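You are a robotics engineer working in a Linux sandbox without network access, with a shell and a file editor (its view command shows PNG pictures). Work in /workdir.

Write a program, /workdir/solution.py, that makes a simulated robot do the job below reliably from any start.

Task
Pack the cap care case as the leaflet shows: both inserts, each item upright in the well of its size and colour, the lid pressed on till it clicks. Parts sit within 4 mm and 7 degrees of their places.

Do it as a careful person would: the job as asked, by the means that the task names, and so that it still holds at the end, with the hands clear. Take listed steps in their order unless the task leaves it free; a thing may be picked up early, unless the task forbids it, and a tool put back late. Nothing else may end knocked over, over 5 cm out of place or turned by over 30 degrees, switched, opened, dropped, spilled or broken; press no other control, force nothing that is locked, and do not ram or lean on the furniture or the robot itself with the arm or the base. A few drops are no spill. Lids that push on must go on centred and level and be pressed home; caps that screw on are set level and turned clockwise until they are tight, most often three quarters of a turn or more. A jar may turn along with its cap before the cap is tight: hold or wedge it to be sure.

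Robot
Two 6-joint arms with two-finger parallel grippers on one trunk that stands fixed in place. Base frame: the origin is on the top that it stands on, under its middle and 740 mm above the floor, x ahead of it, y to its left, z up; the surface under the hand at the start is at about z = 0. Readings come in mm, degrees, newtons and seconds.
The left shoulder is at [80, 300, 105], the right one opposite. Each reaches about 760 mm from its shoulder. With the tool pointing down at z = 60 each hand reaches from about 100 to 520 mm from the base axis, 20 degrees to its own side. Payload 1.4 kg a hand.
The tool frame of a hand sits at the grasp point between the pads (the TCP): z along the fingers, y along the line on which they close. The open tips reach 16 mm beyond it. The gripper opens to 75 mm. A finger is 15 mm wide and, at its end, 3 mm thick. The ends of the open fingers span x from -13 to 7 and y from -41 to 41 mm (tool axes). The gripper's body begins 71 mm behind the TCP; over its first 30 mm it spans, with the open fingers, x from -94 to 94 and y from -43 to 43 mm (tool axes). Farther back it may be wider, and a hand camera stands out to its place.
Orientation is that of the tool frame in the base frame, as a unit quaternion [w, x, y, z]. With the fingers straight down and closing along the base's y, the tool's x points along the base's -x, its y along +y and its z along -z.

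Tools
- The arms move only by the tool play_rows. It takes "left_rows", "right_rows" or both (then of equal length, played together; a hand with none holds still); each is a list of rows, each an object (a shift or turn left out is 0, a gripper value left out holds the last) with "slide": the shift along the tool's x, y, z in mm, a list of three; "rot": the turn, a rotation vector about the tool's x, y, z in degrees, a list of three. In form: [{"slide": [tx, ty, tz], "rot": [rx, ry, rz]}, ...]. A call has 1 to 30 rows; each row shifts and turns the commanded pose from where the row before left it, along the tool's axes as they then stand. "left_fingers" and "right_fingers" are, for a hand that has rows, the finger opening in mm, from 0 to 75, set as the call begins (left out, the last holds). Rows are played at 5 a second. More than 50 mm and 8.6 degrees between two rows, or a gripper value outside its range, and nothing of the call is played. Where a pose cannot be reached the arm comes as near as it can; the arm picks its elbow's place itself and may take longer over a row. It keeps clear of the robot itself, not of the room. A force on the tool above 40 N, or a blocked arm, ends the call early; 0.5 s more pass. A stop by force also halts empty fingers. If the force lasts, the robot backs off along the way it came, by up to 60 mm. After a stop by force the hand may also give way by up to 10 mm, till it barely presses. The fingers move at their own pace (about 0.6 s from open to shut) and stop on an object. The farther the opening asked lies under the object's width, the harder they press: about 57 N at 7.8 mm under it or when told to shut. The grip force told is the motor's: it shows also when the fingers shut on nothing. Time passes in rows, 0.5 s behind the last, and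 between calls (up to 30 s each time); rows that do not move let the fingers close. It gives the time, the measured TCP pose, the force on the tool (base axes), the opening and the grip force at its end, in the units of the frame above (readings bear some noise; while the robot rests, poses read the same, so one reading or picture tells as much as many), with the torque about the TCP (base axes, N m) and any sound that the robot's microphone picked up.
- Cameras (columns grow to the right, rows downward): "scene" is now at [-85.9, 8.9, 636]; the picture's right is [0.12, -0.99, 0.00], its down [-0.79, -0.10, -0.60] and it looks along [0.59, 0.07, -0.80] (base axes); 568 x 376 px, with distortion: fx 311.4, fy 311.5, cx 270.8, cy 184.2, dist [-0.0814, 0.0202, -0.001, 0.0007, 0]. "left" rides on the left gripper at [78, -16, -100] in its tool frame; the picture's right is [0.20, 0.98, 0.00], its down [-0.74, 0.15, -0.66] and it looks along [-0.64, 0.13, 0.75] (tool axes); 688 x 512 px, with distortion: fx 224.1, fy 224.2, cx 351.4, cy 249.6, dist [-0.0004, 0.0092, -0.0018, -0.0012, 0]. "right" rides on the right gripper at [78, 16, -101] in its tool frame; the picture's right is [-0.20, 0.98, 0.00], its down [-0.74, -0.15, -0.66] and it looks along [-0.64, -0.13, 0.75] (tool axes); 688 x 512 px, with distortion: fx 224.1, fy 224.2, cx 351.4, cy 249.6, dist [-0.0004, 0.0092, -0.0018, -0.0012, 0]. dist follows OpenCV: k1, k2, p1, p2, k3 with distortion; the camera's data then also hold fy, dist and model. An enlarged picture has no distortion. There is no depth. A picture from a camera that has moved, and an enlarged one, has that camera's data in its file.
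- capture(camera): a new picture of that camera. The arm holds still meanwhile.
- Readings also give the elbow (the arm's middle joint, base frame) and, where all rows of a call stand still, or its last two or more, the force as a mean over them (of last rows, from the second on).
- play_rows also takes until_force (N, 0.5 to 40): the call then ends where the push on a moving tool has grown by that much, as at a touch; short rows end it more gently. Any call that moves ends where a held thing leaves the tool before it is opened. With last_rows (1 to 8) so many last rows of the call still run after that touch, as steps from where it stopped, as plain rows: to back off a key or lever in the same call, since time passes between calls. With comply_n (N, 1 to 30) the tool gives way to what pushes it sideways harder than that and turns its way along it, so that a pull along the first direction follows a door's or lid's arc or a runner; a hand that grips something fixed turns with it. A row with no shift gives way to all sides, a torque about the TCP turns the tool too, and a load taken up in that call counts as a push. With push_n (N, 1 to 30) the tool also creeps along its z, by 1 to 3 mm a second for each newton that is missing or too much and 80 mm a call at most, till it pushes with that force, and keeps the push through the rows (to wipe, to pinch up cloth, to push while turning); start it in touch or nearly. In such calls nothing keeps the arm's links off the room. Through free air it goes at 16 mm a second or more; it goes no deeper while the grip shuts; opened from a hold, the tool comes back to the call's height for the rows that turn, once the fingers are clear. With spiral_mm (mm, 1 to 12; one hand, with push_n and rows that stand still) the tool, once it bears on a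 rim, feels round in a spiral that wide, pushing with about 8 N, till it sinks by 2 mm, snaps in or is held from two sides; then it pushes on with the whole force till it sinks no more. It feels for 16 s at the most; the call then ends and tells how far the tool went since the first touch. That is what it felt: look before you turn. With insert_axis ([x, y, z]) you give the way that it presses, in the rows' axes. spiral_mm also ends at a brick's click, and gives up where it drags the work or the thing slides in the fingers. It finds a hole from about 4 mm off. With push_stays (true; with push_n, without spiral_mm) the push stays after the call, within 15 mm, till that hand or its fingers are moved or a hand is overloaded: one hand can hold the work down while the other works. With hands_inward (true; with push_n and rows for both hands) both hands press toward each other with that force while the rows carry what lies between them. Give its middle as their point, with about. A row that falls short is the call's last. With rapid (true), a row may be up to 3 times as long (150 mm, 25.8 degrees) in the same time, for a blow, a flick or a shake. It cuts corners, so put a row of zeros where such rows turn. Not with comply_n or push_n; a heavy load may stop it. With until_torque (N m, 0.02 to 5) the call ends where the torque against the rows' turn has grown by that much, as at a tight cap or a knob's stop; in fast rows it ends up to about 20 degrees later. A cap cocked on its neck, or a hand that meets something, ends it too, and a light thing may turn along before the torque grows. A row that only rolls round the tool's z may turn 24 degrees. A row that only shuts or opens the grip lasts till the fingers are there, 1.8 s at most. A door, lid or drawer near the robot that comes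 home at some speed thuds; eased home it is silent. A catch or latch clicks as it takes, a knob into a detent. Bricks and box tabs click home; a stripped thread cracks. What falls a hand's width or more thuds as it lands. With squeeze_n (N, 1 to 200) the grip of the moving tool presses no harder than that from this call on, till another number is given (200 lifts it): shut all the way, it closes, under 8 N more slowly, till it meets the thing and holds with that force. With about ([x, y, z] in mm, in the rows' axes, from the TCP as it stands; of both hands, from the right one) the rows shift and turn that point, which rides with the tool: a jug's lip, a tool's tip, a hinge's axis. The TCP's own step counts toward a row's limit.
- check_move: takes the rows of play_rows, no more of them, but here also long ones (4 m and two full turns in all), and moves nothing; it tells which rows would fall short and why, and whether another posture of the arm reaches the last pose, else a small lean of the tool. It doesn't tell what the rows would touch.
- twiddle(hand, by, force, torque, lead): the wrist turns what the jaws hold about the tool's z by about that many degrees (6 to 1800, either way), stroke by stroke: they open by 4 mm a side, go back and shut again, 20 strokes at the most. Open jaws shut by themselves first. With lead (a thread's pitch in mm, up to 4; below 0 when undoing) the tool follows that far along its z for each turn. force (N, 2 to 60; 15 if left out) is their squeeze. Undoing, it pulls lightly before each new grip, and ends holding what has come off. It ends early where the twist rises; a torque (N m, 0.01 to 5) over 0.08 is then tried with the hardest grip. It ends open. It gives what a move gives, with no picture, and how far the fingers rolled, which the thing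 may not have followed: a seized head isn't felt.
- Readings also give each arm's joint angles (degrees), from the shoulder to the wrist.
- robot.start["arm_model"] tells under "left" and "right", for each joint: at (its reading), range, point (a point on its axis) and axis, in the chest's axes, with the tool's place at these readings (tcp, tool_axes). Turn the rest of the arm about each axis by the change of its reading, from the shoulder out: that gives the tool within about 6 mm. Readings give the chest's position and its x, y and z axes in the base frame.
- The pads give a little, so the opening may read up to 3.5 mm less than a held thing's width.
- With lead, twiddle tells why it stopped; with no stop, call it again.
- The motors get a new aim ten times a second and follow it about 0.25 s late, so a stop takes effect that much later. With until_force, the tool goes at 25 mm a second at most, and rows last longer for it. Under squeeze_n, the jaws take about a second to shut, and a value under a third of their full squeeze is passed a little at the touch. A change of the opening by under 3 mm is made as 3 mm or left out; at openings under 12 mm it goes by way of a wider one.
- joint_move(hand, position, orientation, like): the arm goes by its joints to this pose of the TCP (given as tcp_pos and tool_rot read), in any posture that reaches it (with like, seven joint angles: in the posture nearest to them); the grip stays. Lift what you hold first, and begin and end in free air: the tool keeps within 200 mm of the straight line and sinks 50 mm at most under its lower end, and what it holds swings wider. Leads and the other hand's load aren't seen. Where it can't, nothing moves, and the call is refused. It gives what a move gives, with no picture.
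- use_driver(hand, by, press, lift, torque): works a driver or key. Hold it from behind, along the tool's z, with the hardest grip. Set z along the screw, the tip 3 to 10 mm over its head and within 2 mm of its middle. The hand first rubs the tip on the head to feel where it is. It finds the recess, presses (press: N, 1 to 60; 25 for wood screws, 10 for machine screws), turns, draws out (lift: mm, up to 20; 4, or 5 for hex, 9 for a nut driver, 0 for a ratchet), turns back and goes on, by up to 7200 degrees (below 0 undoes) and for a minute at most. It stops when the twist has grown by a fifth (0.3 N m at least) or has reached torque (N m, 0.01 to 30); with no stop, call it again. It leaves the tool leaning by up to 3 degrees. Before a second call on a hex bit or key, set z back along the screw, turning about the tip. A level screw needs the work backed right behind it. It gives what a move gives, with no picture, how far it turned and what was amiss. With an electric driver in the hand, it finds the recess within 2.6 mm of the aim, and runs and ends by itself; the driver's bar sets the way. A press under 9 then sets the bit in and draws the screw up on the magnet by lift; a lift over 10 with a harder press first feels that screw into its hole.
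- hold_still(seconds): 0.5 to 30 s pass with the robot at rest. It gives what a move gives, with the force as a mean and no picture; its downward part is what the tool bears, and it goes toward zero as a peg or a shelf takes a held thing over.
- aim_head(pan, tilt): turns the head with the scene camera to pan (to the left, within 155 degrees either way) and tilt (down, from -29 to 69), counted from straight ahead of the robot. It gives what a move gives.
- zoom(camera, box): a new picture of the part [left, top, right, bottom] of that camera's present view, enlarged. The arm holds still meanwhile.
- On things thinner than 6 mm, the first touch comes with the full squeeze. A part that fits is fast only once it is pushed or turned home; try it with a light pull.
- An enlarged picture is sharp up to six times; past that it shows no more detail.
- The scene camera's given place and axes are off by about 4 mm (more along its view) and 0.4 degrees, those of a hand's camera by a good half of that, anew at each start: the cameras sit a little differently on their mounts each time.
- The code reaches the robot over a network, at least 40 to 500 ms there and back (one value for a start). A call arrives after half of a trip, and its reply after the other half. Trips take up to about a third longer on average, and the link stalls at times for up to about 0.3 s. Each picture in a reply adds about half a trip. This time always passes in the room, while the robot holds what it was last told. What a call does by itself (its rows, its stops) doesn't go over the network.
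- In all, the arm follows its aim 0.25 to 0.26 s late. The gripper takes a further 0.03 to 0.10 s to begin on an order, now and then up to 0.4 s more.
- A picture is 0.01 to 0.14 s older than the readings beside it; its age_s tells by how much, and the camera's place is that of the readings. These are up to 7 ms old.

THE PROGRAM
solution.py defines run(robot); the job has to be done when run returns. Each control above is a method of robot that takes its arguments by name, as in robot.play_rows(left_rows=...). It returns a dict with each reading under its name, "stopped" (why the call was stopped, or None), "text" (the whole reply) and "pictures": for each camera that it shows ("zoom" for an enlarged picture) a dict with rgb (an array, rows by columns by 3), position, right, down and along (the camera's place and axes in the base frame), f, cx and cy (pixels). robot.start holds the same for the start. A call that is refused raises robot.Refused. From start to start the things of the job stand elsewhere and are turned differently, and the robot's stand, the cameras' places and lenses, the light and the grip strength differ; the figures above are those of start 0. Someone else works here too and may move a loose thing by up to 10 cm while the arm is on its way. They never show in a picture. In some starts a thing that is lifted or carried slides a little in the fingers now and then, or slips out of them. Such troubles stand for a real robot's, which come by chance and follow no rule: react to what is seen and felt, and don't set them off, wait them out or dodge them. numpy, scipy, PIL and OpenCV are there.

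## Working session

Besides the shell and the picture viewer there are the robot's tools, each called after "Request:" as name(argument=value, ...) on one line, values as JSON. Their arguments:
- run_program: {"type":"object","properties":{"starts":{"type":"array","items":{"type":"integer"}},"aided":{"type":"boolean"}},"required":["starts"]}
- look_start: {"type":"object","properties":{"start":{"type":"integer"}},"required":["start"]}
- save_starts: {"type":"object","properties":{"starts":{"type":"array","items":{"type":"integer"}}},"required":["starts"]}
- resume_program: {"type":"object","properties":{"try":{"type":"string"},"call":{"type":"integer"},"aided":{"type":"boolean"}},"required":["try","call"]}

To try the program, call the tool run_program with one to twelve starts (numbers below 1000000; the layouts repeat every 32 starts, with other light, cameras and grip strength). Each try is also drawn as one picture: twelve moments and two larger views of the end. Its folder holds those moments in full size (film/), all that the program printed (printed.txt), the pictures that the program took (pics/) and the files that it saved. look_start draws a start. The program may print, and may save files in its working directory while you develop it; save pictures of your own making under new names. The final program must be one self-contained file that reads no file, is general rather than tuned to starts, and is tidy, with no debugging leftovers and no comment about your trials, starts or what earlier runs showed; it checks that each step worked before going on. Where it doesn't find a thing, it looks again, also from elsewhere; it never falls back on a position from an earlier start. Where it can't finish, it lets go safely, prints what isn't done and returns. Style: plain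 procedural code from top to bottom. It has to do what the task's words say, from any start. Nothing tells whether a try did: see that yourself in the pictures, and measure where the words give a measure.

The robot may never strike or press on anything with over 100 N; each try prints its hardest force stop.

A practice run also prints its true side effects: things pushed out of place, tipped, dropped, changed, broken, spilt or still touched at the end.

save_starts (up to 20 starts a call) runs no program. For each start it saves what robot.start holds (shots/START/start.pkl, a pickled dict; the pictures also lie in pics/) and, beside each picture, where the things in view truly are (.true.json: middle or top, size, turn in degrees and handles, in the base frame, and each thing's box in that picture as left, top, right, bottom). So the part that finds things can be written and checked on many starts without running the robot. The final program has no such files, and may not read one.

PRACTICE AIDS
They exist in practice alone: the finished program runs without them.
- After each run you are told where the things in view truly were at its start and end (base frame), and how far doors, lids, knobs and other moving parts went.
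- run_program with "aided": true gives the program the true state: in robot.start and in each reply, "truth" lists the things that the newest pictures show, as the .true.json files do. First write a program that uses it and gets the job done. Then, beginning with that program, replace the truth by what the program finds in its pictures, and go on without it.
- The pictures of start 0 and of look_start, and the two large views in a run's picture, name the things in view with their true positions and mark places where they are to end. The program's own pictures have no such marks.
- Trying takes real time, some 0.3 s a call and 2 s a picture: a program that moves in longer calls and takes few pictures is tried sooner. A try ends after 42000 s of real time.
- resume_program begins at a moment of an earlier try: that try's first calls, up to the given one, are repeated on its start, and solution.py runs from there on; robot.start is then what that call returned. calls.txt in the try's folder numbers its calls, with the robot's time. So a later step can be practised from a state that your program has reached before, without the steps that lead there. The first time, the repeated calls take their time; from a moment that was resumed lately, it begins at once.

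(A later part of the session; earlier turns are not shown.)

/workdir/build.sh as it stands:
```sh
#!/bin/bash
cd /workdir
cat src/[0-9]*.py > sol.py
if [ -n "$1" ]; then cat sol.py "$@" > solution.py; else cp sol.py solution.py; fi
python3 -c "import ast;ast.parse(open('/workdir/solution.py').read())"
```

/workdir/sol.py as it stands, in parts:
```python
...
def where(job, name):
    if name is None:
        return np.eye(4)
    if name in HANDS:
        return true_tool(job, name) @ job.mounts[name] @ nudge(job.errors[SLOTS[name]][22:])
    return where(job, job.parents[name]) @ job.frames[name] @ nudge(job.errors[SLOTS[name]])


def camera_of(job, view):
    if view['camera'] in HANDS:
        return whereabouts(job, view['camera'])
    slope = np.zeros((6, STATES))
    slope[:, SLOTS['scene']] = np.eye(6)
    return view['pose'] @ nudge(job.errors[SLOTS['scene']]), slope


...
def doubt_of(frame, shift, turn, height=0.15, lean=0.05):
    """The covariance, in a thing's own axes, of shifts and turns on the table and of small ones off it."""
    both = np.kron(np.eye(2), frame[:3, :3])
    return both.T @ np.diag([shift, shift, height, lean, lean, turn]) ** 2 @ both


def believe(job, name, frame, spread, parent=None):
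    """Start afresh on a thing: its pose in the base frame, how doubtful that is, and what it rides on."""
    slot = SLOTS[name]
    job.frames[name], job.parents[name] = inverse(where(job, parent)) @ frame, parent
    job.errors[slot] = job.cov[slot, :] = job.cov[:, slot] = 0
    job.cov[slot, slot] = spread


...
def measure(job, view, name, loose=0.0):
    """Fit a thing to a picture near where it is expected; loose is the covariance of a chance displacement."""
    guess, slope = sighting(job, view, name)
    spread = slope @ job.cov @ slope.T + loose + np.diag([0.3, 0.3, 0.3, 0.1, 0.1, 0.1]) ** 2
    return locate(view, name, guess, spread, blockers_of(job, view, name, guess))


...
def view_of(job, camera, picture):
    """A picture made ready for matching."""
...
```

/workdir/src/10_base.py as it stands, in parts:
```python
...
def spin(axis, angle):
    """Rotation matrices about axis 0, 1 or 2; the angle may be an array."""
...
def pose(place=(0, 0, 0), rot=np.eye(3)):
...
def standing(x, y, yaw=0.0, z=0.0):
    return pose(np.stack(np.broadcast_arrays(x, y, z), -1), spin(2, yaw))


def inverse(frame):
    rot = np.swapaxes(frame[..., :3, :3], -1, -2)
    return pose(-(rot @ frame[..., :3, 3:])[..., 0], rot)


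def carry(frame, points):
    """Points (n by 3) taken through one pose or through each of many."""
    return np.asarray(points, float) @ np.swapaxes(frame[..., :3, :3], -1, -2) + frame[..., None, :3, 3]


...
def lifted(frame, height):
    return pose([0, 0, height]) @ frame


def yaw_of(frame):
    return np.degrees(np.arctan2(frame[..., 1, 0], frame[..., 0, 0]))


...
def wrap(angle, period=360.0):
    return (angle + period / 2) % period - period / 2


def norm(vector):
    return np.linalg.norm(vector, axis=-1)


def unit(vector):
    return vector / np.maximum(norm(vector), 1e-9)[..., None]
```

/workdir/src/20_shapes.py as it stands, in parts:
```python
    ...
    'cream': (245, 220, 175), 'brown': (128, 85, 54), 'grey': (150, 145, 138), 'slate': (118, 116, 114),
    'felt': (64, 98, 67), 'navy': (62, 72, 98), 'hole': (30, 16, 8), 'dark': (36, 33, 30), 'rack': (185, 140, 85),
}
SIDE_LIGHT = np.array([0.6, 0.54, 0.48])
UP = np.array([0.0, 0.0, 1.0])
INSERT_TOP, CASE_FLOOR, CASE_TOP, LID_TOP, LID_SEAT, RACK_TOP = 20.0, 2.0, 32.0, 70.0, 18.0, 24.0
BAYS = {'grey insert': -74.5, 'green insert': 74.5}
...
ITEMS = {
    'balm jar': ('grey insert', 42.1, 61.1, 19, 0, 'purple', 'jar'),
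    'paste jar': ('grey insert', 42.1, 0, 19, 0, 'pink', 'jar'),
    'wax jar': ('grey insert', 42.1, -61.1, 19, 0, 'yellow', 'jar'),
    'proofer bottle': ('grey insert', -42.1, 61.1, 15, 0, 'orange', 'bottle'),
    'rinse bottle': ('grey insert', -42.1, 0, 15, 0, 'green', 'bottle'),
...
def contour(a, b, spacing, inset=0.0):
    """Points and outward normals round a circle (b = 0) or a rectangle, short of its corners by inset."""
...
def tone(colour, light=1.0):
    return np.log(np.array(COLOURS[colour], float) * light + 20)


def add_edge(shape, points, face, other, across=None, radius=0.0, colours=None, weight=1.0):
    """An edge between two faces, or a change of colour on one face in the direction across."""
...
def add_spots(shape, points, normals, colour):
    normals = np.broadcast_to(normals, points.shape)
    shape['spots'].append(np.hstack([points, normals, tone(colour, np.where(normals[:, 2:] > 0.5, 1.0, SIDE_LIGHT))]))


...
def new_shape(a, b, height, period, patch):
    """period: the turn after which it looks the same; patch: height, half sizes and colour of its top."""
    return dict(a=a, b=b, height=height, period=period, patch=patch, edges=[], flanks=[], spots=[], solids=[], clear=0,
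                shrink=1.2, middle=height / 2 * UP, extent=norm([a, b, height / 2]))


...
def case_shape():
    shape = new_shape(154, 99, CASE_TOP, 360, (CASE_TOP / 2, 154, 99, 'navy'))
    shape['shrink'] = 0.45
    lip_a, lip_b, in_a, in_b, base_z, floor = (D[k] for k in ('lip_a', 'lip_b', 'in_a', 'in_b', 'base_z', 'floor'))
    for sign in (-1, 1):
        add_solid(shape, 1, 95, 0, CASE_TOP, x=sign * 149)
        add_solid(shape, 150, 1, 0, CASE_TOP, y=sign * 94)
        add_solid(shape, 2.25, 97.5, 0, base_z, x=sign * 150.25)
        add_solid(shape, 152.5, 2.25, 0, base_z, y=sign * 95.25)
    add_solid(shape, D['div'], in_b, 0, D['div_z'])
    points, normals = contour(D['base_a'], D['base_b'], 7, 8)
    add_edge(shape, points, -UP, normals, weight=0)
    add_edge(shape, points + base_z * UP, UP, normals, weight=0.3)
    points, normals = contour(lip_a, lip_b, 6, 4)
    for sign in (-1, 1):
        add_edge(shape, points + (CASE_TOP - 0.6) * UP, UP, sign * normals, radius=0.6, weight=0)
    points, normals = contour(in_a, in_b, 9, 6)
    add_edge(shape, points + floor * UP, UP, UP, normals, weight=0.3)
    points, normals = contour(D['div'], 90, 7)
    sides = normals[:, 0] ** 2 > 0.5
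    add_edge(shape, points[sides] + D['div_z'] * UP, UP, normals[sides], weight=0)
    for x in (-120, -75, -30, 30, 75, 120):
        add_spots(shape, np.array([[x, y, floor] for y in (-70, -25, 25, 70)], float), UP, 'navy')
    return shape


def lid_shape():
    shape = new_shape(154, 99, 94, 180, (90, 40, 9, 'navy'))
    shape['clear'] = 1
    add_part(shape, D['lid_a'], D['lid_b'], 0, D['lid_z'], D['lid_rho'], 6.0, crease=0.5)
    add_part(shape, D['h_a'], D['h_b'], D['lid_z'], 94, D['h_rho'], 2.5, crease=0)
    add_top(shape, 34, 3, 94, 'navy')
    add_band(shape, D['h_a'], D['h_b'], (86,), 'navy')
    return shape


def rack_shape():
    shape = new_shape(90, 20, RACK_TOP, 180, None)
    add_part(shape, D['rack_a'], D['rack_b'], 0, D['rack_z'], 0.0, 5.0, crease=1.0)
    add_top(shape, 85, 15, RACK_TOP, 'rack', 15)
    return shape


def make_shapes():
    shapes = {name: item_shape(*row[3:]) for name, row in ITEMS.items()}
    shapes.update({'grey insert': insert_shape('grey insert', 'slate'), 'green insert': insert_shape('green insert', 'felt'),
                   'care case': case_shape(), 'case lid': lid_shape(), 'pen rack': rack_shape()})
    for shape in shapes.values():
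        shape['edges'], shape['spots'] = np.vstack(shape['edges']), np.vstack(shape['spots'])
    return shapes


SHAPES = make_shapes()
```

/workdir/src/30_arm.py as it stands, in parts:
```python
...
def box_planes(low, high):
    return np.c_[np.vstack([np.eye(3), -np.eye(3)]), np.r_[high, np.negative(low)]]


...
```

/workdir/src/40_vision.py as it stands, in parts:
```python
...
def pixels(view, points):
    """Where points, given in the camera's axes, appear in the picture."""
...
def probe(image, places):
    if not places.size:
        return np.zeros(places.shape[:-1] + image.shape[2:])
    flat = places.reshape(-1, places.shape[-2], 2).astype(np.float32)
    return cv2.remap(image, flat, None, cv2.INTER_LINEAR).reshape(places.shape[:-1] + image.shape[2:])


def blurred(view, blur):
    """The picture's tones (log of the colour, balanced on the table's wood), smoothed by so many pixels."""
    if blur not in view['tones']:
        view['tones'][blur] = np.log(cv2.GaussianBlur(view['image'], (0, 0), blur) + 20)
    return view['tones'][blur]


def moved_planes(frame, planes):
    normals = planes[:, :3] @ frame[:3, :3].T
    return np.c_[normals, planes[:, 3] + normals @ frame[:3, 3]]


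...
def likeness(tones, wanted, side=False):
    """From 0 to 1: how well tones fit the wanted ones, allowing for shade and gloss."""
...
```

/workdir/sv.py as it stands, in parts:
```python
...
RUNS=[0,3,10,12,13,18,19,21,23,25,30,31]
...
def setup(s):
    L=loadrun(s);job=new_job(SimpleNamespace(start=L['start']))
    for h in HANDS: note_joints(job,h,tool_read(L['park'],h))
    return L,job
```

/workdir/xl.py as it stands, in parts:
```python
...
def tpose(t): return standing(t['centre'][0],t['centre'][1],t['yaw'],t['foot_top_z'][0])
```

```bash
cd /workdir && cat src/45_belief.py xl.py e7.py
```

```text
# ---------------------------------------------------------------- where everything is
#
# One Kalman filter holds the errors of the cameras' seats, of the arms' readings and of each thing's pose.
# An arm has: offsets of six joints, sag of four, the seat of its base, play at the tool, the seat of its camera.

PLAY = np.array([0.7, 0.7, 0.7, 0.15, 0.15, 0.15])
ARM_DOUBT = np.r_[1.5, 2, 2, 2.5, 2.5, 2.5, 0.15, 0.15, 0.5, 0.5, 4, 4, 3, 0.3, 0.3, 0.5, PLAY, 1.5, 1.5, 2, 0.2, 0.2, 0.2]
SCENE_DOUBT = np.array([3, 3, 5, 0.35, 0.35, 0.35])
SIZES = {'scene': 6, 'left': 28, 'right': 28, **{name: 6 for name in SHAPES}}
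SLOTS = {name: slice(end - SIZES[name], end) for name, end in zip(SIZES, itertools.accumulate(SIZES.values()))}
STATES = sum(SIZES.values())


def picture_pose(picture):
    axes = np.array([picture['right'], picture['down'], picture['along']], float).T
    return pose(picture['position'], Rotation.from_matrix(axes).as_matrix())


def new_job(robot):
    """All that the program keeps: readings, commands, and what it believes about the table."""
    start = robot.start
    doubt = np.r_[SCENE_DOUBT, ARM_DOUBT, ARM_DOUBT, np.zeros(6 * len(SHAPES))]
    job = SimpleNamespace(robot=robot, reply=start, errors=np.zeros(STATES), cov=np.diag(doubt ** 2), frames={}, parents={},
                          aims={}, joints={}, mounts={}, gains={}, openings={}, fixtures=[], packed=[])
    for hand in HANDS:
        job.aims[hand] = tool_read(start, hand)
        job.joints[hand] = joints_of(hand, job.aims[hand])
        job.mounts[hand] = inverse(job.aims[hand]) @ picture_pose(start['pictures'][hand])
        job.openings[hand] = start[hand + '_opening']
    return job


def base_seat(hand, errors):
    return pose(arm_base(hand)) @ nudge(errors[..., 10:16]) @ pose(-arm_base(hand))


def true_links(job, hand, joints, errors=None):
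    """Where the links and the tool truly are when the joints read so."""
    errors = job.errors[SLOTS[hand]] if errors is None else errors
    bent = joints + errors[..., :6]
    bent[..., 1:5] += errors[..., 6:10] * gravity(hand, joints)
    seat = base_seat(hand, errors)
    frames = [seat @ frame for frame in links(hand, bent)]
    return frames[:-1] + [frames[-1] @ nudge(errors[..., 16:22])]


def true_tool(job, hand):
    return true_links(job, hand, job.joints[hand])[-1]


def joints_for(job, hand, tools):
    """What the joints have to read for the tool truly to stand at these poses."""
    errors = job.errors[SLOTS[hand]]
    bent = joints_of(hand, inverse(base_seat(hand, errors)) @ tools @ inverse(nudge(errors[16:22])))
    joints = bent - errors[:6]
    joints[..., 1:5] -= errors[6:10] * gravity(hand, joints)
    return joints


def whereabouts(job, name):
    """The pose of a thing or of a hand's camera, and how it steps in its own axes with each error."""
    if name is None:
        return np.eye(4), np.zeros((6, STATES))
    errors = job.errors[SLOTS[name]]
    if name in HANDS:
        trials = errors + 0.01 * np.eye(29, 28, -1)
        frames = true_links(job, name, job.joints[name], trials)[-1] @ job.mounts[name] @ nudge(trials[:, 22:])
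        slope = np.zeros((6, STATES))
        slope[:, SLOTS[name]] = step_of(inverse(frames[0]) @ frames[1:]).T / 0.01
        return frames[0], slope
    parent, slope = whereabouts(job, job.parents[name])
    frame = job.frames[name] @ nudge(errors)
    slope = adjoint(inverse(frame)) @ slope
    slope[:, SLOTS[name]] += np.eye(6)
    return parent @ frame, slope


def where(job, name):
    if name is None:
        return np.eye(4)
    if name in HANDS:
        return true_tool(job, name) @ job.mounts[name] @ nudge(job.errors[SLOTS[name]][22:])
    return where(job, job.parents[name]) @ job.frames[name] @ nudge(job.errors[SLOTS[name]])


def camera_of(job, view):
    if view['camera'] in HANDS:
        return whereabouts(job, view['camera'])
    slope = np.zeros((6, STATES))
    slope[:, SLOTS['scene']] = np.eye(6)
    return view['pose'] @ nudge(job.errors[SLOTS['scene']]), slope


def sighting(job, view, name):
    """A thing's expected pose in the camera's axes, and how that steps with each error."""
    (camera, camera_slope), (frame, slope) = camera_of(job, view), whereabouts(job, name)
    seen = inverse(camera) @ frame
    return seen, slope - adjoint(inverse(seen)) @ camera_slope


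def doubt_of(frame, shift, turn, height=0.15, lean=0.05):
    """The covariance, in a thing's own axes, of shifts and turns on the table and of small ones off it."""
    both = np.kron(np.eye(2), frame[:3, :3])
    return both.T @ np.diag([shift, shift, height, lean, lean, turn]) ** 2 @ both


def believe(job, name, frame, spread, parent=None):
    """Start afresh on a thing: its pose in the base frame, how doubtful that is, and what it rides on."""
    slot = SLOTS[name]
    job.frames[name], job.parents[name] = inverse(where(job, parent)) @ frame, parent
    job.errors[slot] = job.cov[slot, :] = job.cov[:, slot] = 0
    job.cov[slot, slot] = spread


def note_joints(job, hand, tool):
    """Take a new reading; the farther the arm went, the less of its play is still known."""
    joints = joints_of(hand, tool)
    keep = np.exp(-np.abs(joints - job.joints[hand]).sum() / 60)
    play = np.arange(STATES)[SLOTS[hand]][16:22]
    job.joints[hand] = joints
    job.errors[play] *= keep
    job.cov[play, :] *= keep
    job.cov[:, play] *= keep
    job.cov[play, play] += (1 - keep ** 2) * PLAY ** 2


def arm_solids(job, hand):
    frames = true_links(job, hand, job.joints[hand])
    parts = hand_solids(job.openings[hand]) + [box_planes((64, -34, -126), (102, 34, -88))]
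    return [moved_planes(f, box) for f, box in zip(frames, LINK_BOXES)] + [moved_planes(frames[-1], p) for p in parts]


def blockers_of(job, view, name, seen):
    """The solids, in the camera's axes, that may hide a part of a thing seen so."""
    back = inverse(camera_of(job, view)[0])
    if 'robot' not in view:
        view['robot'] = [moved_planes(back, planes) for planes in view['arms']]
    solids = list(view['robot'])
    middle = carry(seen, [SHAPES[name]['middle']])[0]
    for other in job.frames:
        if other == name or other == 'case lid':
            continue
        frame, shape = back @ where(job, other), SHAPES[other]
        centre = carry(frame, [shape['middle']])[0]
        nearest = middle * np.clip(centre @ middle / (middle @ middle), 0, 1)
        if norm(centre - nearest) < shape['extent'] + SHAPES[name]['extent']:
            solids += [moved_planes(frame, planes) for planes in shape['solids']]
    return solids


def measure(job, view, name, loose=0.0):
    """Fit a thing to a picture near where it is expected; loose is the covariance of a chance displacement."""
    guess, slope = sighting(job, view, name)
    spread = slope @ job.cov @ slope.T + loose + np.diag([0.3, 0.3, 0.3, 0.1, 0.1, 0.1]) ** 2
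    return locate(view, name, guess, spread, blockers_of(job, view, name, guess))


def learn(job, view, name, fit, loose=0.0):
    """Take a fit into the filter. Where it contradicts the filter, the thing is taken to have been displaced."""
    turn = np.degrees(0.15 / SHAPES[name]['extent'])
    floor = np.linalg.inv(np.eye(6) + fit['information'] @ np.diag([0.12, 0.12, 0.12, turn, turn, turn]) ** 2)
    information, evidence = floor @ fit['information'], floor @ fit['evidence']
    guess, slope = sighting(job, view, name)
    gap = step_of(inverse(guess) @ fit['seen'])
    surprise = gap @ np.linalg.solve(np.eye(6) + information @ slope @ job.cov @ slope.T, information @ gap)
    if surprise > 22:
        job.cov[SLOTS[name], SLOTS[name]] += loose
    before = job.errors.copy()
    for _ in range(2):
        guess, slope = sighting(job, view, name)
        gain = job.cov @ slope.T @ np.linalg.inv(np.eye(6) + information @ slope @ job.cov @ slope.T)
        miss = step_of(inverse(guess) @ fit['start']) + slope @ (job.errors - before)
        job.errors = before + gain @ (evidence + information @ miss)
    job.cov -= gain @ information @ slope @ job.cov
    job.cov = (job.cov + job.cov.T) / 2
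    return surprise


def wood_gains(rgb):
    """The factors that bring the table's wood in a picture to its standard colour."""
    tones = np.log(cv2.resize(rgb, None, fx=0.25, fy=0.25, interpolation=cv2.INTER_AREA).reshape(-1, 3) + 5.0)
    warmth = tones[:, 0] - tones[:, 2]
    wood = (warmth > 0.3) & (warmth < 1.1) & (np.abs(tones[:, 0] - tones[:, 1] - 0.38 * warmth) < 0.15)
    if wood.mean() < 0.04:
        return None
    return np.array(COLOURS['wood']) / (np.exp(np.median(tones[wood], 0)) - 5)


def view_of(job, camera, picture):
    """A picture made ready for matching."""
    view = {key: picture[key] for key in ('f', 'fy', 'cx', 'cy', 'dist', 'rgb') if key in picture}
    view.update(camera=camera, pose=picture_pose(picture), tones={})
    if camera in HANDS:
        note_joints(job, camera, view['pose'] @ inverse(job.mounts[camera]))
    gains = wood_gains(picture['rgb'])
    if gains is not None:
        job.gains[camera] = gains
    view['image'] = (picture['rgb'] * job.gains.get(camera, 1.0)).astype(np.float32)
    view['smooth'] = cv2.GaussianBlur(view['image'], (0, 0), 0.7)
    view['free'] = np.pad(np.ones(np.subtract(picture['rgb'].shape[:2], 6), np.float32), 3)
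    view['arms'] = arm_solids(job, 'left') + arm_solids(job, 'right')
    if camera in HANDS:
        del view['arms'][8 if camera == 'left' else 17]
    return view



import pickle
LOG=[];CMD={};LAST={}
def rec(tag,r): LOG.append((tag,r));return r
def dump(): pickle.dump(LOG,open('log.pkl','wb'))
def init(robot):
    rec('start',robot.start);LAST['r']=robot.start
    for h in HANDS: CMD[h]=tool_read(robot.start,h)
def play(robot,h,tools,**kw):
    tools=np.array(tools)
    for i in range(0,len(tools),30):
        part=tools[i:i+30];st=step_of(inverse(np.concatenate([CMD[h][None],part[:-1]]))@part)
        r=getattr(robot,'play_rows')(**{h+'_rows':[dict(slide=s[:3].tolist(),rot=s[3:].tolist()) for s in st]},**kw)
        CMD[h]=part[-1];LAST['r']=r
        if r['stopped']: CMD[h]=tool_read(r,h);print('STOP',r['stopped']);break
    return r
def goq(robot,h,*qs,**kw):
    q=joints_of(h,CMD[h]);path=[]
    for g in qs: path+=list(joint_line(h,q,np.array(g,float)));q=np.array(g,float)
    r=play(robot,h,tool_of(h,np.array(path)),**kw)
    e=step_of(inverse(CMD[h])@tool_read(r,h))
    print(h,len(path),'rows t',r['time_s'],'err',np.round(e,1))
    return r
def line(robot,h,T,L=20,**kw):
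    s=step_of(inverse(CMD[h])@T);n=int(max(norm(s[:3])/L,norm(s[3:])/7))+1
    return play(robot,h,CMD[h]@nudge(np.linspace(0,1,n+1)[1:,None]*s),**kw)
PARK=np.array([0,-35,80,20,90,0.]);READY=np.array([0,-20,72,80,90,0.])
def park(robot):
    for h in HANDS:
        q=joints_of(h,CMD[h]);goq(robot,h,[q[0],-10,72,80,90,q[5]],[q[0],-30,80,60,90,0],PARK)
def hzoom(robot,h,P,mag,tag):
    c=robot.start['pictures'][h];M=inverse(tool_read(robot.start,h))@pose(c['position'],np.array([c['right'],c['down'],c['along']]).T)
    u=pixels(c,carry(inverse(tool_read(LAST['r'],h)@M),[P]))[0];w,hh=344/mag,256/mag;u=np.clip(u,[w,hh],[688-w,512-hh])
    return rec(tag,robot.zoom(camera=h,box=[float(u[0]-w),float(u[1]-hh),float(u[0]+w),float(u[1]+hh)]))
def szoom(robot,f,tag,P=None):
    c=robot.start['pictures']['scene']
    if P is not None: robot.aim_head(pan=float(np.degrees(np.arctan2(P[1],P[0]+160))),tilt=float(min(68,np.degrees(np.arctan2(640-P[2],np.hypot(P[0]+160,P[1])-80)))))
    w,hh=284/f*c['f'],188/f*c['f']
    return rec(tag,robot.zoom(camera='scene',box=[c['cx']-w,c['cy']-hh,c['cx']+w,c['cy']+hh]))
def tpose(t): return standing(t['centre'][0],t['centre'][1],t['yaw'],t['foot_top_z'][0])
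def run(robot):
  try:
    init(robot);TT={t['name']:t for t in robot.start['truth']};rec('truth',TT);c=robot.start['pictures']['scene']
    for h in HANDS:
        q=joints_of(h,CMD[h]);path=list(joint_line(h,q,np.array([q[0],-10,72,80,90,q[5]])));path+=list(joint_line(h,path[-1],np.array([0,-25,80,70,90,0.])));path+=list(joint_line(h,path[-1],PARK))
        r=play(robot,h,tool_of(h,np.array(path)))
    rec('park',r)
    for pan in (66,22,-22,-66):
        robot.aim_head(pan=pan,tilt=58)
        for y in (-.22,.22):
            w,hh=284/620*c['f'],188/620*c['f'];v=np.clip(c['cy']+y*c['f'],hh,376-hh)
            r=rec(f'tile{pan} {y}',robot.zoom(camera='scene',box=[c['cx']-w,float(v-hh),c['cx']+w,float(v+hh)]))
            for t in r['truth']: TT[t['name']]=t
    for h in HANDS:
        for i,q in enumerate(([0,-22,96,86,90,0],[45,-22,96,86,100,-40])):
            path=joint_line(h,joints_of(h,CMD[h]),np.array(q,float));rec(f'{h}p{i}',play(robot,h,tool_of(h,path)));r=rec(f'{h}{i}',robot.capture(camera=h))
            for t in r['truth']: TT[t['name']]=t
        rec(f'{h}park',play(robot,h,tool_of(h,joint_line(h,joints_of(h,CMD[h]),PARK))))
  finally: dump()
```

```bash
cd /workdir && cat dv2.py sv.py g7.py; ls runs | tail -30; ls runs/014_start0; cat shots/0/pics/000_scene.true.json | head -50
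```

```text
from dv import load,gain,save,grid
import sol,pickle,glob,sys,time
from sol import *
np.set_printoptions(precision=2,suppress=True,linewidth=170)
def rawview(c,gains=None):
    v={k:c[k] for k in ('f','fy','cx','cy','dist') if k in c}
    v['rgb']=c['rgb'];v['pose']=pose(c['position'],np.array([c['right'],c['down'],c['along']]).T)
    if gains is None: gains=wood_gain(c['rgb'])
    v['image']=(c['rgb']*gains).astype(np.float32);v['smooth']=cv2.GaussianBlur(v['image'],(0,0),.7);v['tones']={}
    v['free']=np.zeros(c['rgb'].shape[:2],np.float32);v['free'][3:-3,3:-3]=1
    return v
def wood_gain(rgb):
    t=np.log(cv2.resize(rgb,None,fx=.25,fy=.25,interpolation=cv2.INTER_AREA).reshape(-1,3)+5.)
    warm=t[:,0]-t[:,2];k=(warm>.3)&(warm<1.1)&(np.abs(t[:,0]-t[:,1]-.38*warm)<.15)
    return np.array(COLOURS['wood'])/(np.exp(np.median(t[k],0))-5)
def tpose(t): return standing(t['centre'][0],t['centre'][1],t['yaw'],t['foot_top_z'][0])
def overlay(v,fits,s=2,box=None):
    im=cv2.resize(gain(v['rgb']),None,fx=s,fy=s,interpolation=cv2.INTER_CUBIC)
    for f in fits:
        if f is None: continue
        u=pixels(v,carry(f['seen'],f['marks']['points']));w=f['weight']/max(f['weight'].max(),1e-9)
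        for p,k in zip(u,w): cv2.circle(im,tuple(int(x) for x in np.round(((p+.5)*s-.5)*8)),7,(0,255,255) if k>.15 else (255,0,255),-1,cv2.LINE_AA,3)
    if box is not None: im=cv2.getRectSubPix(im,(int(box[2]),int(box[3])),(float(box[0]*s),float(box[1]*s)))
    return im
def tiles(ims,n):
    ims=ims+[np.zeros_like(ims[0])]*(-len(ims)%n)
    return np.vstack([np.hstack(ims[i:i+n]) for i in range(0,len(ims),n)])
from dv2 import *
RUNS=[0,3,10,12,13,18,19,21,23,25,30,31]
def loadrun(s): return dict(pickle.load(open(f'/workdir/runs/014_start{s}/log.pkl','rb')))
def setup(s):
    L=loadrun(s);job=new_job(SimpleNamespace(start=L['start']))
    for h in HANDS: note_joints(job,h,tool_read(L['park'],h))
    return L,job
from sv import *
ims=[]
for s in (0,12,13,18,19,30):
    L,job=setup(s);V=[view_of(job,'scene',r['pictures']['zoom']) for k,r in L.items() if k.startswith('tile')]
    x,y=np.meshgrid(np.arange(800,-100,-2.5),np.arange(950,-1000,-2.5),indexing='ij');P=np.stack([x,y,0*x],-1)
    out=np.zeros(x.shape+(3,));W=np.zeros(x.shape)
    for v in V:
        d=carry(inverse(v['pose']),P.reshape(-1,3)).reshape(P.shape);u=pixels(v,d)
        w=np.minimum(np.minimum(u[...,0],567-u[...,0]),np.minimum(u[...,1],376-u[...,1]))*(d[...,2]>0)
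        k=w>W;out[k]=probe(v['image'],u)[k];W[k]=w[k]
    ims.append(np.clip(out,0,255).astype(np.uint8))
save(tiles(ims,2))
002_start1
004_start25
005_start25
006_start25
007_start7
008_start12
008_start14
009_start14
010_start13
010_start31
010_start4
011_start7
012_start7
013_start7
014_start0
014_start10
014_start12
014_start13
014_start18
014_start19
014_start21
014_start23
014_start25
014_start3
014_start30
014_start31
calls.txt
film
film.png
log.pkl
pics
printed.txt
solution.py
{"time_s": 0.0, "things": [{"name": "care case", "centre": [349.0, 182.0, 16.0], "size": [308.0, 198.0, 32.0], "yaw": -91.0, "tilt": 0, "foot_top_z": [0.0, 32.0], "box": [146, 149, 287, 233]}, {"name": "grey insert", "centre": [533.0, -165.0, 21.0], "size": [144.0, 184.0, 42.0], "yaw": -93.0, "tilt": 0, "foot_top_z": [0.0, 42.0], "box": [330, 121, 388, 181]}, {"name": "wash bottle", "centre": [171.0, 244.0, 39.0], "size": [30.0, 30.0, 78.0], "yaw": 99.0, "tilt": 0, "foot_top_z": [0.0, 78.0], "box": [161, 234, 183, 261]}, {"name": "rinse bottle", "centre": [493.0, 334.0, 39.0], "size": [30.0, 30.0, 78.0], "yaw": -136.0, "tilt": 0, "foot_top_z": [0.0, 78.0], "box": [169, 121, 184, 148]}, {"name": "proofer bottle", "centre": [239.0, 504.0, 39.0], "size": [30.0, 30.0, 78.0], "yaw": -73.0, "tilt": 0, "foot_top_z": [0.0, 78.0], "box": [61, 192, 81, 219]}, {"name": "wax jar", "centre": [324.0, 600.0, 22.0], "size": [38.0, 38.0, 44.0], "yaw": 83.0, "tilt": 0, "foot_top_z": [0.0, 44.0], "box": [47, 166, 70, 188]}, {"name": "balm jar", "centre": [329.0, 396.0, 22.0], "size": [38.0, 38.0, 44.0], "yaw": 19.0, "tilt": 0, "foot_top_z": [0.0, 44.0], "box": [123, 172, 144, 195]}, {"name": "green insert", "centre": [548.0, -349.0, 21.0], "size": [144.0, 184.0, 42.0], "yaw": -90.0, "tilt": 0, "foot_top_z": [0.0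, 42.0], "box": [394, 124, 460, 182]}, {"name": "red fabric pen", "centre": [342.0, -100.0, 44.0], "size": [14.0, 14.0, 80.0], "yaw": -79.0, "tilt": 0, "foot_top_z": [4.0, 84.0], "box": [333, 183, 344, 203]}, {"name": "black fabric pen", "centre": [351.0, -144.0, 44.0], "size": [14.0, 14.0, 80.0], "yaw": -79.0, "tilt": 0, "foot_top_z": [4.0, 84.0], "box": [352, 182, 364, 202]}, {"name": "purple fabric pen", "centre": [360.0, -188.0, 44.0], "size": [14.0, 14.0, 80.0], "yaw": -79.0, "tilt": 0, "foot_top_z": [4.0, 84.0], "box": [370, 181, 383, 201]}, {"name": "teal fabric pen", "centre": [369.0, -232.0, 44.0], "size": [14.0, 14.0, 80.0], "yaw": -79.0, "tilt": 0, "foot_top_z": [4.0, 84.0], "box": [388, 180, 403, 200]}, {"name": "suede eraser", "centre": [154.0, 67.0, 22.0], "size": [18.0, 36.0, 44.0], "yaw": -112.0, "tilt": 0, "foot_top_z": [0.0, 44.0], "box": [246, 256, 263, 282]}, {"name": "sweatband tape", "centre": [150.0, -108.0, 21.0], "size": [40.0, 40.0, 42.0], "yaw": 87.0, "tilt": 0, "foot_top_z": [0.0, 42.0], "box": [329, 267, 353, 294]}, {"name": "felt brush", "centre": [188.0, -297.0, 22.0], "size": [22.0, 46.0, 44.0], "yaw": 178.0, "tilt": 0, "foot_top_z": [0.0, 44.0], "box": [415, 262, 447, 283]}, {"name": "stain soap", "centre": [142.0, -205.0, 22.0], "size": [22.0, 46.0, 44.0], "yaw": 37.0, "tilt": 0, "foot_top_z": [0.0, 44.0], "box": [374, 276, 404, 303]}]}
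```

View /workdir/start0/pics/000_scene.png

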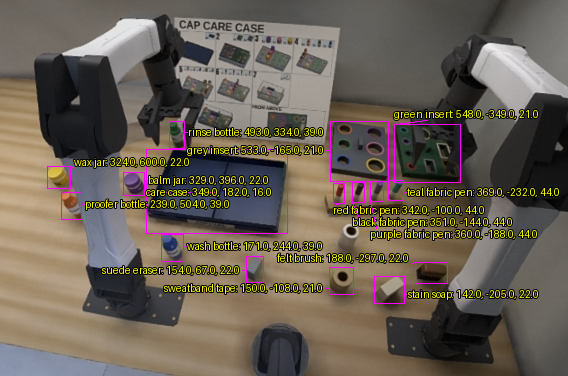

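```bash
cd /workdir && ./build.sh && python3 g7.py && cat g8.py && cat dv.py | head -60
```

```text
from sv import *
from scipy.optimize import least_squares
L=dict(load('013'));c=L['wide45']['pictures']['scene'];v=rawview(c,1)
uv=(np.array([[52,363],[441,619],[731,304],[205,62]])+.5)/3-.5+[310,20]
def P(x):
    T=standing(x[0],x[1],x[2]);w,h,a=x[3],x[4],np.radians(x[5])
    return carry(T,[[0,w/2,1],[0,-w/2,1],[h*np.sin(a),-w/2,1+h*np.cos(a)],[h*np.sin(a),w/2,1+h*np.cos(a)]])
s=least_squares(lambda x:(pixels(v,carry(inverse(v['pose']),P(x)))-uv).ravel(),[440,130,0,420,297,20]);print(s.x,s.fun)
# rectified leaflet from a survey tile
ims=[]
for run,x0,y0 in ((0,540,130),(12,540,-270)):
    L,job=setup(run);V=[view_of(job,'scene',r['pictures']['zoom']) for k,r in L.items() if k.startswith('tile')]
    a=np.radians(s.x[5]);h,y=np.meshgrid(np.arange(320,-20,-.6),np.arange(240,-240,-.6),indexing='ij');Q=np.stack([x0+h*np.sin(a),y0+y,h*np.cos(a)],-1)
    out=np.zeros(h.shape+(3,));W=np.zeros(h.shape)
    for v in V:
        d=carry(inverse(v['pose']),Q.reshape(-1,3)).reshape(Q.shape);u=pixels(v,d)
        w=np.minimum(np.minimum(u[...,0],567-u[...,0]),np.minimum(u[...,1],376-u[...,1]))*(d[...,2]>0)
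        k=w>W;out[k]=probe(v['image'],u)[k];W[k]=w[k]
    im=np.clip(out,0,255).astype(np.uint8);print(np.median(out[(h>10)&(h<100)&(np.abs(y)<200)],0))
    for yy in range(-200,201,50): i=int((240-yy)/.6);im[::6,i]=(255,0,0)
    for hh in range(0,301,50): i=int((320-hh)/.6);im[i,::6]=(255,0,0)
    ims.append(im)
save(tiles(ims,2))
import pickle,glob,numpy as np,cv2,json
from PIL import Image
from kin import *
np.set_printoptions(precision=2,suppress=True,linewidth=160)
def load(run): return pickle.load(open(glob.glob(f'/workdir/runs/{run}*/log.pkl')[0],'rb'))
def camR(c): return np.array([c['right'],c['down'],c['along']]).T
def project(c,P,pos=None,R=None):
    pos=c['position'] if pos is None else pos;R=camR(c) if R is None else R
    d=(np.asarray(P,float)-pos)@R;x=d[...,0]/d[...,2];y=d[...,1]/d[...,2]
    if 'dist' in c:
        k1,k2,p1,p2,_=c['dist'];r2=x*x+y*y;g=1+k1*r2+k2*r2*r2
        x,y=x*g+2*p1*x*y+p2*(r2+2*x*x),y*g+p1*(r2+2*y*y)+2*p2*x*y
    return np.stack([c['cx']+c['f']*x,c['cy']+c.get('fy',c['f'])*y],-1)
def rect(c,ctr,yaw,z,w,h,res=0.25,pos=None,R=None):
    u,v=np.meshgrid(np.arange(-w/2,w/2,res),np.arange(h/2,-h/2,-res))
    P=np.stack([u,v,0*u],-1)@rz(yaw).T+[ctr[0],ctr[1],z]
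    m=project(c,P,pos,R).astype(np.float32)
    return cv2.remap(c['rgb'],m[...,0],m[...,1],cv2.INTER_CUBIC)
def grid(im,w,h,res,step=20):
    im=im.copy()
    for x in np.arange(-(w//2//step)*step,w/2,step):
        i=int((x+w/2)/res);im[::4,i]=(255,255,0);cv2.putText(im,f'{x:.0f}',(i+2,12),0,.4,(255,255,255))
    for y in np.arange(-(h//2//step)*step,h/2,step):
        i=min(int((h/2-y)/res),len(im)-1);im[i,::4]=(255,255,0);cv2.putText(im,f'{y:.0f}',(2,i-2),0,.4,(255,255,255))
    return im
def gain(im,g=None):
    g=g or 235/np.percentile(im,99.5);return np.clip(im*float(g),0,255).astype(np.uint8)
def save(im,f='m'): Image.fromarray(im).save(f'/workdir/pics/{f}.png')
```

View /workdir/pics/m.png

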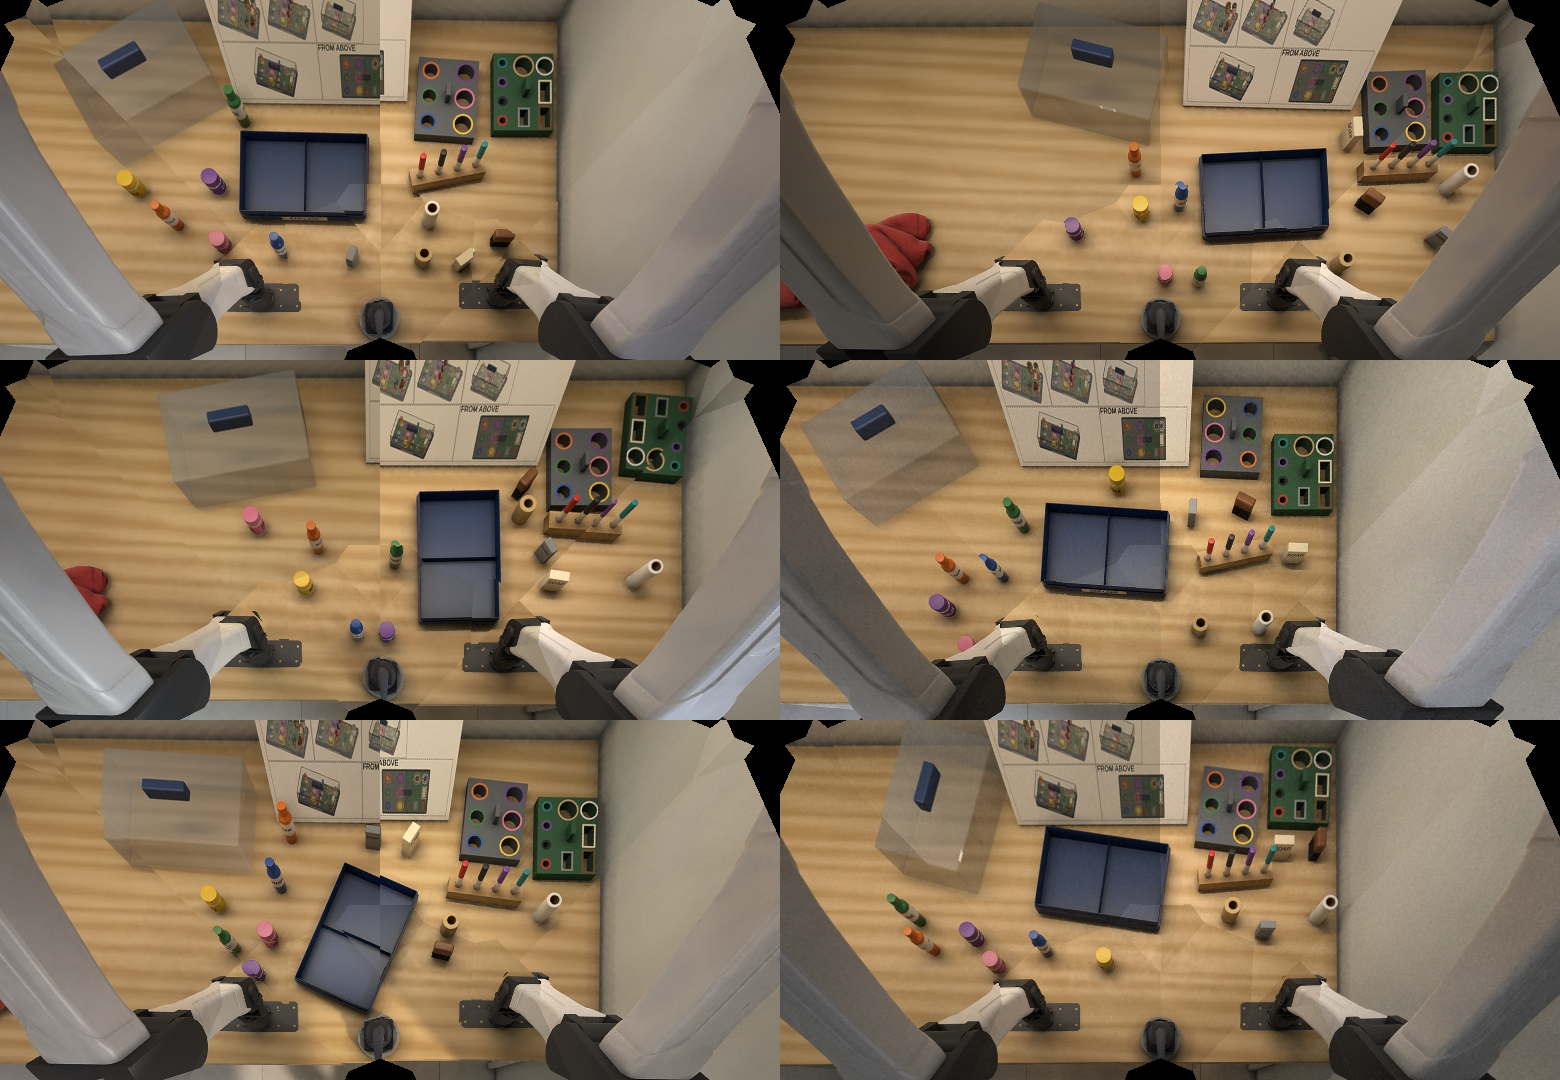

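```bash
cd /workdir && python3 - <<'EOF'
import re
s=open('src/20_shapes.py').read()
s=s.replace("""'rack': (185, 140, 85),
}""","""'rack': (185, 140, 85),
    'paper': (185, 165, 140), 'print': (72, 72, 56),
}""")
s=s.replace("""    shape = new_shape(154, 99, 94, 180, (90, 40, 9, 'navy'))""","""    shape = new_shape(154, 99, 94, 180, (94, 45, 10, 'navy'))""")
s=s.replace("""    shape = new_shape(154, 99, CASE_TOP, 360, (CASE_TOP / 2, 154, 99, 'navy'))""","""    shape = new_shape(154, 99, CASE_TOP, 180, (CASE_TOP / 2, 154, 99, 'navy'))""")
s=s.replace("""def make_shapes():""","""def leaflet_shape():
    \"\"\"A board that leans back; its own origin lies under the dark picture at its lower right.\"\"\"
    board = pose([-23.5, 100, 0], spin(1, -60))
    shape = new_shape(130, 310, 257, 360, (40, 22, 52, 'print'))
    face = board[:3, 2]
    shape['solids'].append(moved_planes(board, box_planes((-3, -210, -12), (297, 210, 0))))
    points, normals = contour(148.5, 210, 12, 4)
    add_edge(shape, carry(board, points + [148.5, 0, 0]), face, face, normals @ board[:3, :3].T)
    for x, y in itertools.product((25, 47, 69), (-140, -115, -85, -60)):
        add_spots(shape, carry(board, [[x, y, 0]]), UP, 'print')
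    for x, y in itertools.product((20, 45, 70), (-185, -25, 25, 180)):
        add_spots(shape, carry(board, [[x, y, 0]]), UP, 'paper')
    return shape


def make_shapes():""")
s=s.replace("""'pen rack': rack_shape()})""","""'pen rack': rack_shape(), 'leaflet': leaflet_shape()})""")
open('src/20_shapes.py','w').write(s)
# move plane helpers into the base part
a=open('src/30_arm.py').read()
m=re.search(r"def box_planes.*?\n\n\n",a,re.S);a=a.replace(m.group(0),'');open('src/30_arm.py','w').write(a)
v=open('src/40_vision.py').read()
n=re.search(r"def moved_planes.*?\n\n\n",v,re.S);v=v.replace(n.group(0),'');open('src/40_vision.py','w').write(v)
b=open('src/10_base.py').read()
open('src/10_base.py','w').write(b+m.group(0)+n.group(0))
EOF
cat > src/50_find.py <<'EOF'
# ---------------------------------------------------------------- finding things


def table_grid(step, centre=None, radius=None):
    """Points on the table within the robot's reach, or round a centre."""
    low, high = ((-50, -900), (740, 900)) if centre is None else (centre[:2] - radius, centre[:2] + radius)
    x, y = np.meshgrid(np.arange(low[0], high[0], step), np.arange(low[1], high[1], step), indexing='ij')
    return np.stack([x, y, 0 * x], -1)


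def tones_at(job, view, points, blur=1.4):
    """The tones that a view shows at points of the base frame, and whether they lie in it."""
    local = carry(inverse(camera_of(job, view)[0]), points)
    places = pixels(view, local)
    return probe(blurred(view, blur), places), (probe(view['free'], places) > 0.99) & (local[..., 2] > 20)


def prospects(job, view, name, rest, centre, radius):
    """Poses at which a view shows the colours of a thing that rests so, with their scores."""
    shape = SHAPES[name]
    height, a, b, colour = shape['patch']
    size = min(a, b or a)
    step = float(np.clip(size / 5, 3, 7))
    grid = table_grid(step, centre, radius)
    tones, inside = tones_at(job, view, grid + (height + rest[2, 3]) * UP)
    like = likeness(tones, tone(colour)) * inside
    blob = (cv2.GaussianBlur(like, (0, 0), 0.45 * size / step) - 0.7 * cv2.GaussianBlur(like, (0, 0), 1.6 * max(a, b) / step)).ravel()
    cells = np.argsort(-blob)[:250]
    cells = cells[blob[cells] > 0.05]
    if not len(cells):
        return np.zeros((0, 4, 4)), np.zeros(0)
    yaws = np.arange(0, shape['period'] or 1, np.clip(500 / max(a, b), 6, 20))
    x, y, _ = grid.reshape(-1, 3)[cells].T
    poses = (standing(x[:, None], y[:, None], yaws) @ rest).reshape(-1, 4, 4)
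    spots = shape['spots'][::1 + len(shape['spots']) // 45]
    tones, inside = tones_at(job, view, carry(poses, spots[:, :3]))
    eye = carry(inverse(poses), [camera_of(job, view)[0][:3, 3]])
    facing = inside & ((unit(eye - spots[:, :3]) * spots[:, 3:6]).sum(-1) > 0.3)
    score = (likeness(tones, spots[:, 6:], spots[:, 5] < 0.5) * facing).sum(1) / (facing.sum(1) + 2)
    for grow, sign in ((-1, 0.5), (1.5, -0.7)):
        points = contour(a + grow * step, b and b + grow * step, (a + b) / 5)[0] + height * UP
        tones, inside = tones_at(job, view, carry(poses, points))
        score += sign * (likeness(tones, tone(colour)) * inside).sum(1) / (inside.sum(1) + 2)
    return poses, score


def overlaps(job, name, frame):
    """Whether a thing posed so would stand within another one."""
    middle = carry(frame, [[0, 0, 10]])
    for other in job.frames:
        shape, local = SHAPES[other], carry(inverse(where(job, other)), middle)[0]
        if other not in (name, 'leaflet', 'pen rack') and abs(local[0]) < shape['a'] + 3 and abs(local[1]) < (shape['b'] or shape['a']) + 3:
            return True
    return False


def find(job, views, name, rests=(np.eye(4),), centre=None, radius=None, tries=6):
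    """The sightings of a thing in some views, best first, as (quality, pose in the base frame, view)."""
    shape, options, found = SHAPES[name], [], []
    for view, rest in itertools.product(views, rests):
        poses, scores = prospects(job, view, name, rest, centre, radius)
        for _ in range(3):
            if len(scores) and scores.max() > 0.05:
                best = poses[np.argmax(scores)]
                if not overlaps(job, name, best):
                    options.append((scores.max(), best, view))
                scores[norm(poses[:, :2, 3] - best[:2, 3]) < max(15, shape['a'] / 2)] = 0
    for score, frame, view in sorted(options, key=lambda option: -option[0])[:tries]:
        for turn in (0, 180) if name in BAYS else (0,):
            guess = frame @ standing(0, 0, turn)
            believe(job, name, guess, doubt_of(guess, 2 + shape['extent'] / 25, 4 if shape['extent'] > 60 else 10 * bool(shape['period'])))
            fit = measure(job, view, name)
            if fit:
                found.append((fit['quality'] * min(1, 0.4 + fit['share']), camera_of(job, view)[0] @ fit['seen'], view, score, fit))
            del job.frames[name]
    return sorted(found, key=lambda sight: -sight[0])


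EOF
./build.sh && cat > h1.py <<'EOF'
from sv import *
names=['care case','case lid','grey insert','green insert','leaflet']+list(ITEMS)
for s in [int(a) for a in sys.argv[1:]] or RUNS:
    L,job=setup(s);V=[view_of(job,'scene',r['pictures']['zoom']) for k,r in L.items() if k.startswith('tile')]
    T=L['truth'];print('== start',s);t0=time.time()
    for n in names:
        t=time.time();F=find(job,V,n,[lifted(np.eye(4),4.*n.endswith('pen'))])
        if not F: print(f'{n:18s} NONE',T.get(n,{}).get('centre'));continue
        q,fr,v,sc,fit=F[0];ref=tpose(T[n]) if n in T else fr
        e=fr[:2,3]-ref[:2,3];dy=wrap(yaw_of(fr)-yaw_of(ref),SHAPES[n]['period'] or 1e-3)
        bad=[f for f in F if norm(f[1][:2,3]-ref[:2,3])>20 or (n in BAYS and abs(wrap(yaw_of(f[1])-yaw_of(ref)))>20)]
        flag='' if norm(e)<14 and abs(dy)<8 else 'BAD'
        if flag or q<.4 or (bad and bad[0][0]>.7*q) or n=='leaflet' or len(sys.argv)==2: print(f'{n:18s} q {q:.2f} (sup {fit["support"]:.2f} col {fit["colour"]:.2f} sh {fit["share"]:.2f}) sc {sc:.2f} err {e} {dy:.1f} | false q {bad[0][0] if bad else 0:.2f} t {time.time()-t:.1f} {flag}',np.r_[fr[:2,3],yaw_of(fr)] if n=='leaflet' or flag else '')
        fr=standing(fr[0,3],fr[1,3],yaw_of(fr),4.*n.endswith('pen'));believe(job,n,fr,doubt_of(fr,6,3))
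    print('time',round(time.time()-t0,1))
EOF
python3 h1.py 0
```

```text
== start 0
care case          q 0.71 (sup 0.83 col 0.73 sh 0.99) sc 0.83 err [-5.93  0.64] 0.1 | false q 0.44 t 1.0  
case lid           q 0.67 (sup 0.69 col 0.94 sh 0.98) sc 1.10 err [0. 0.] 0.0 | false q 0.12 t 1.1  
grey insert        q 0.76 (sup 0.87 col 0.76 sh 1.00) sc 0.70 err [-2.94  4.72] -0.7 | false q 0.16 t 2.3  
green insert       q 0.73 (sup 0.91 col 0.64 sh 1.00) sc 0.63 err [-2.37  4.33] 0.3 | false q 0.09 t 2.4  
leaflet            q 0.36 (sup 0.46 col 0.61 sh 1.00) sc 0.82 err [0. 0.] 0.0 | false q 0.23 t 1.1  [584.9   61.03 -92.69]
balm jar           q 0.77 (sup 0.86 col 0.80 sh 1.00) sc 0.91 err [-0.43  4.7 ] -0.0 | false q 0.00 t 0.5  
paste jar          q 0.77 (sup 0.81 col 0.90 sh 0.77) sc 1.09 err [-0.71  7.03] -0.0 | false q 0.00 t 0.4  
wax jar            q 0.80 (sup 0.82 col 0.94 sh 0.70) sc 0.94 err [ 2.84 10.01] 0.0 | false q 0.00 t 0.3  
proofer bottle     q 0.81 (sup 0.88 col 0.85 sh 0.83) sc 0.81 err [-2.05 -0.2 ] -0.0 | false q 0.18 t 0.5  
rinse bottle       q 0.72 (sup 0.84 col 0.74 sh 1.00) sc 0.82 err [2.07 4.56] -0.0 | false q 0.21 t 0.5  
wash bottle        q 0.69 (sup 0.84 col 0.67 sh 0.83) sc 0.69 err [-2.16  3.7 ] 0.0 | false q 0.18 t 0.5  
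lint refill        q 0.82 (sup 0.84 col 0.95 sh 1.00) sc 1.28 err [0. 0.] 0.0 | false q 0.33 t 0.5  
stain soap         q 0.84 (sup 0.87 col 0.93 sh 1.00) sc 1.01 err [5.77 3.03] -0.3 | false q 0.42 t 0.7  
felt brush         q 0.93 (sup 0.98 col 0.90 sh 0.92) sc 0.86 err [4.96 1.94] 0.2 | false q 0.00 t 0.7  
sweatband tape     q 0.75 (sup 0.78 col 0.93 sh 1.00) sc 1.28 err [5.22 4.2 ] -0.0 | false q 0.20 t 0.6  
suede eraser       q 0.87 (sup 0.88 col 0.96 sh 1.00) sc 1.21 err [0.7  5.72] 0.7 | false q 0.00 t 0.6  
teal fabric pen    q 0.63 (sup 0.73 col 0.75 sh 1.00) sc 0.82 err [0.2  2.21] 0.0 | false q 0.20 t 0.4  
purple fabric pen  q 0.65 (sup 0.71 col 0.83 sh 1.00) sc 1.07 err [0.93 2.6 ] 0.0 | false q 0.37 t 0.5  
black fabric pen   q 0.35 (sup 0.44 col 0.63 sh 1.00) sc 0.82 err [316.87 245.41] 0.0 | false q 0.35 t 0.4 BAD [667.87 101.41   0.11]
red fabric pen     q 0.70 (sup 0.78 col 0.80 sh 1.00) sc 0.93 err [2.46 3.24] -0.0 | false q 0.24 t 0.5  
time 15.4
```

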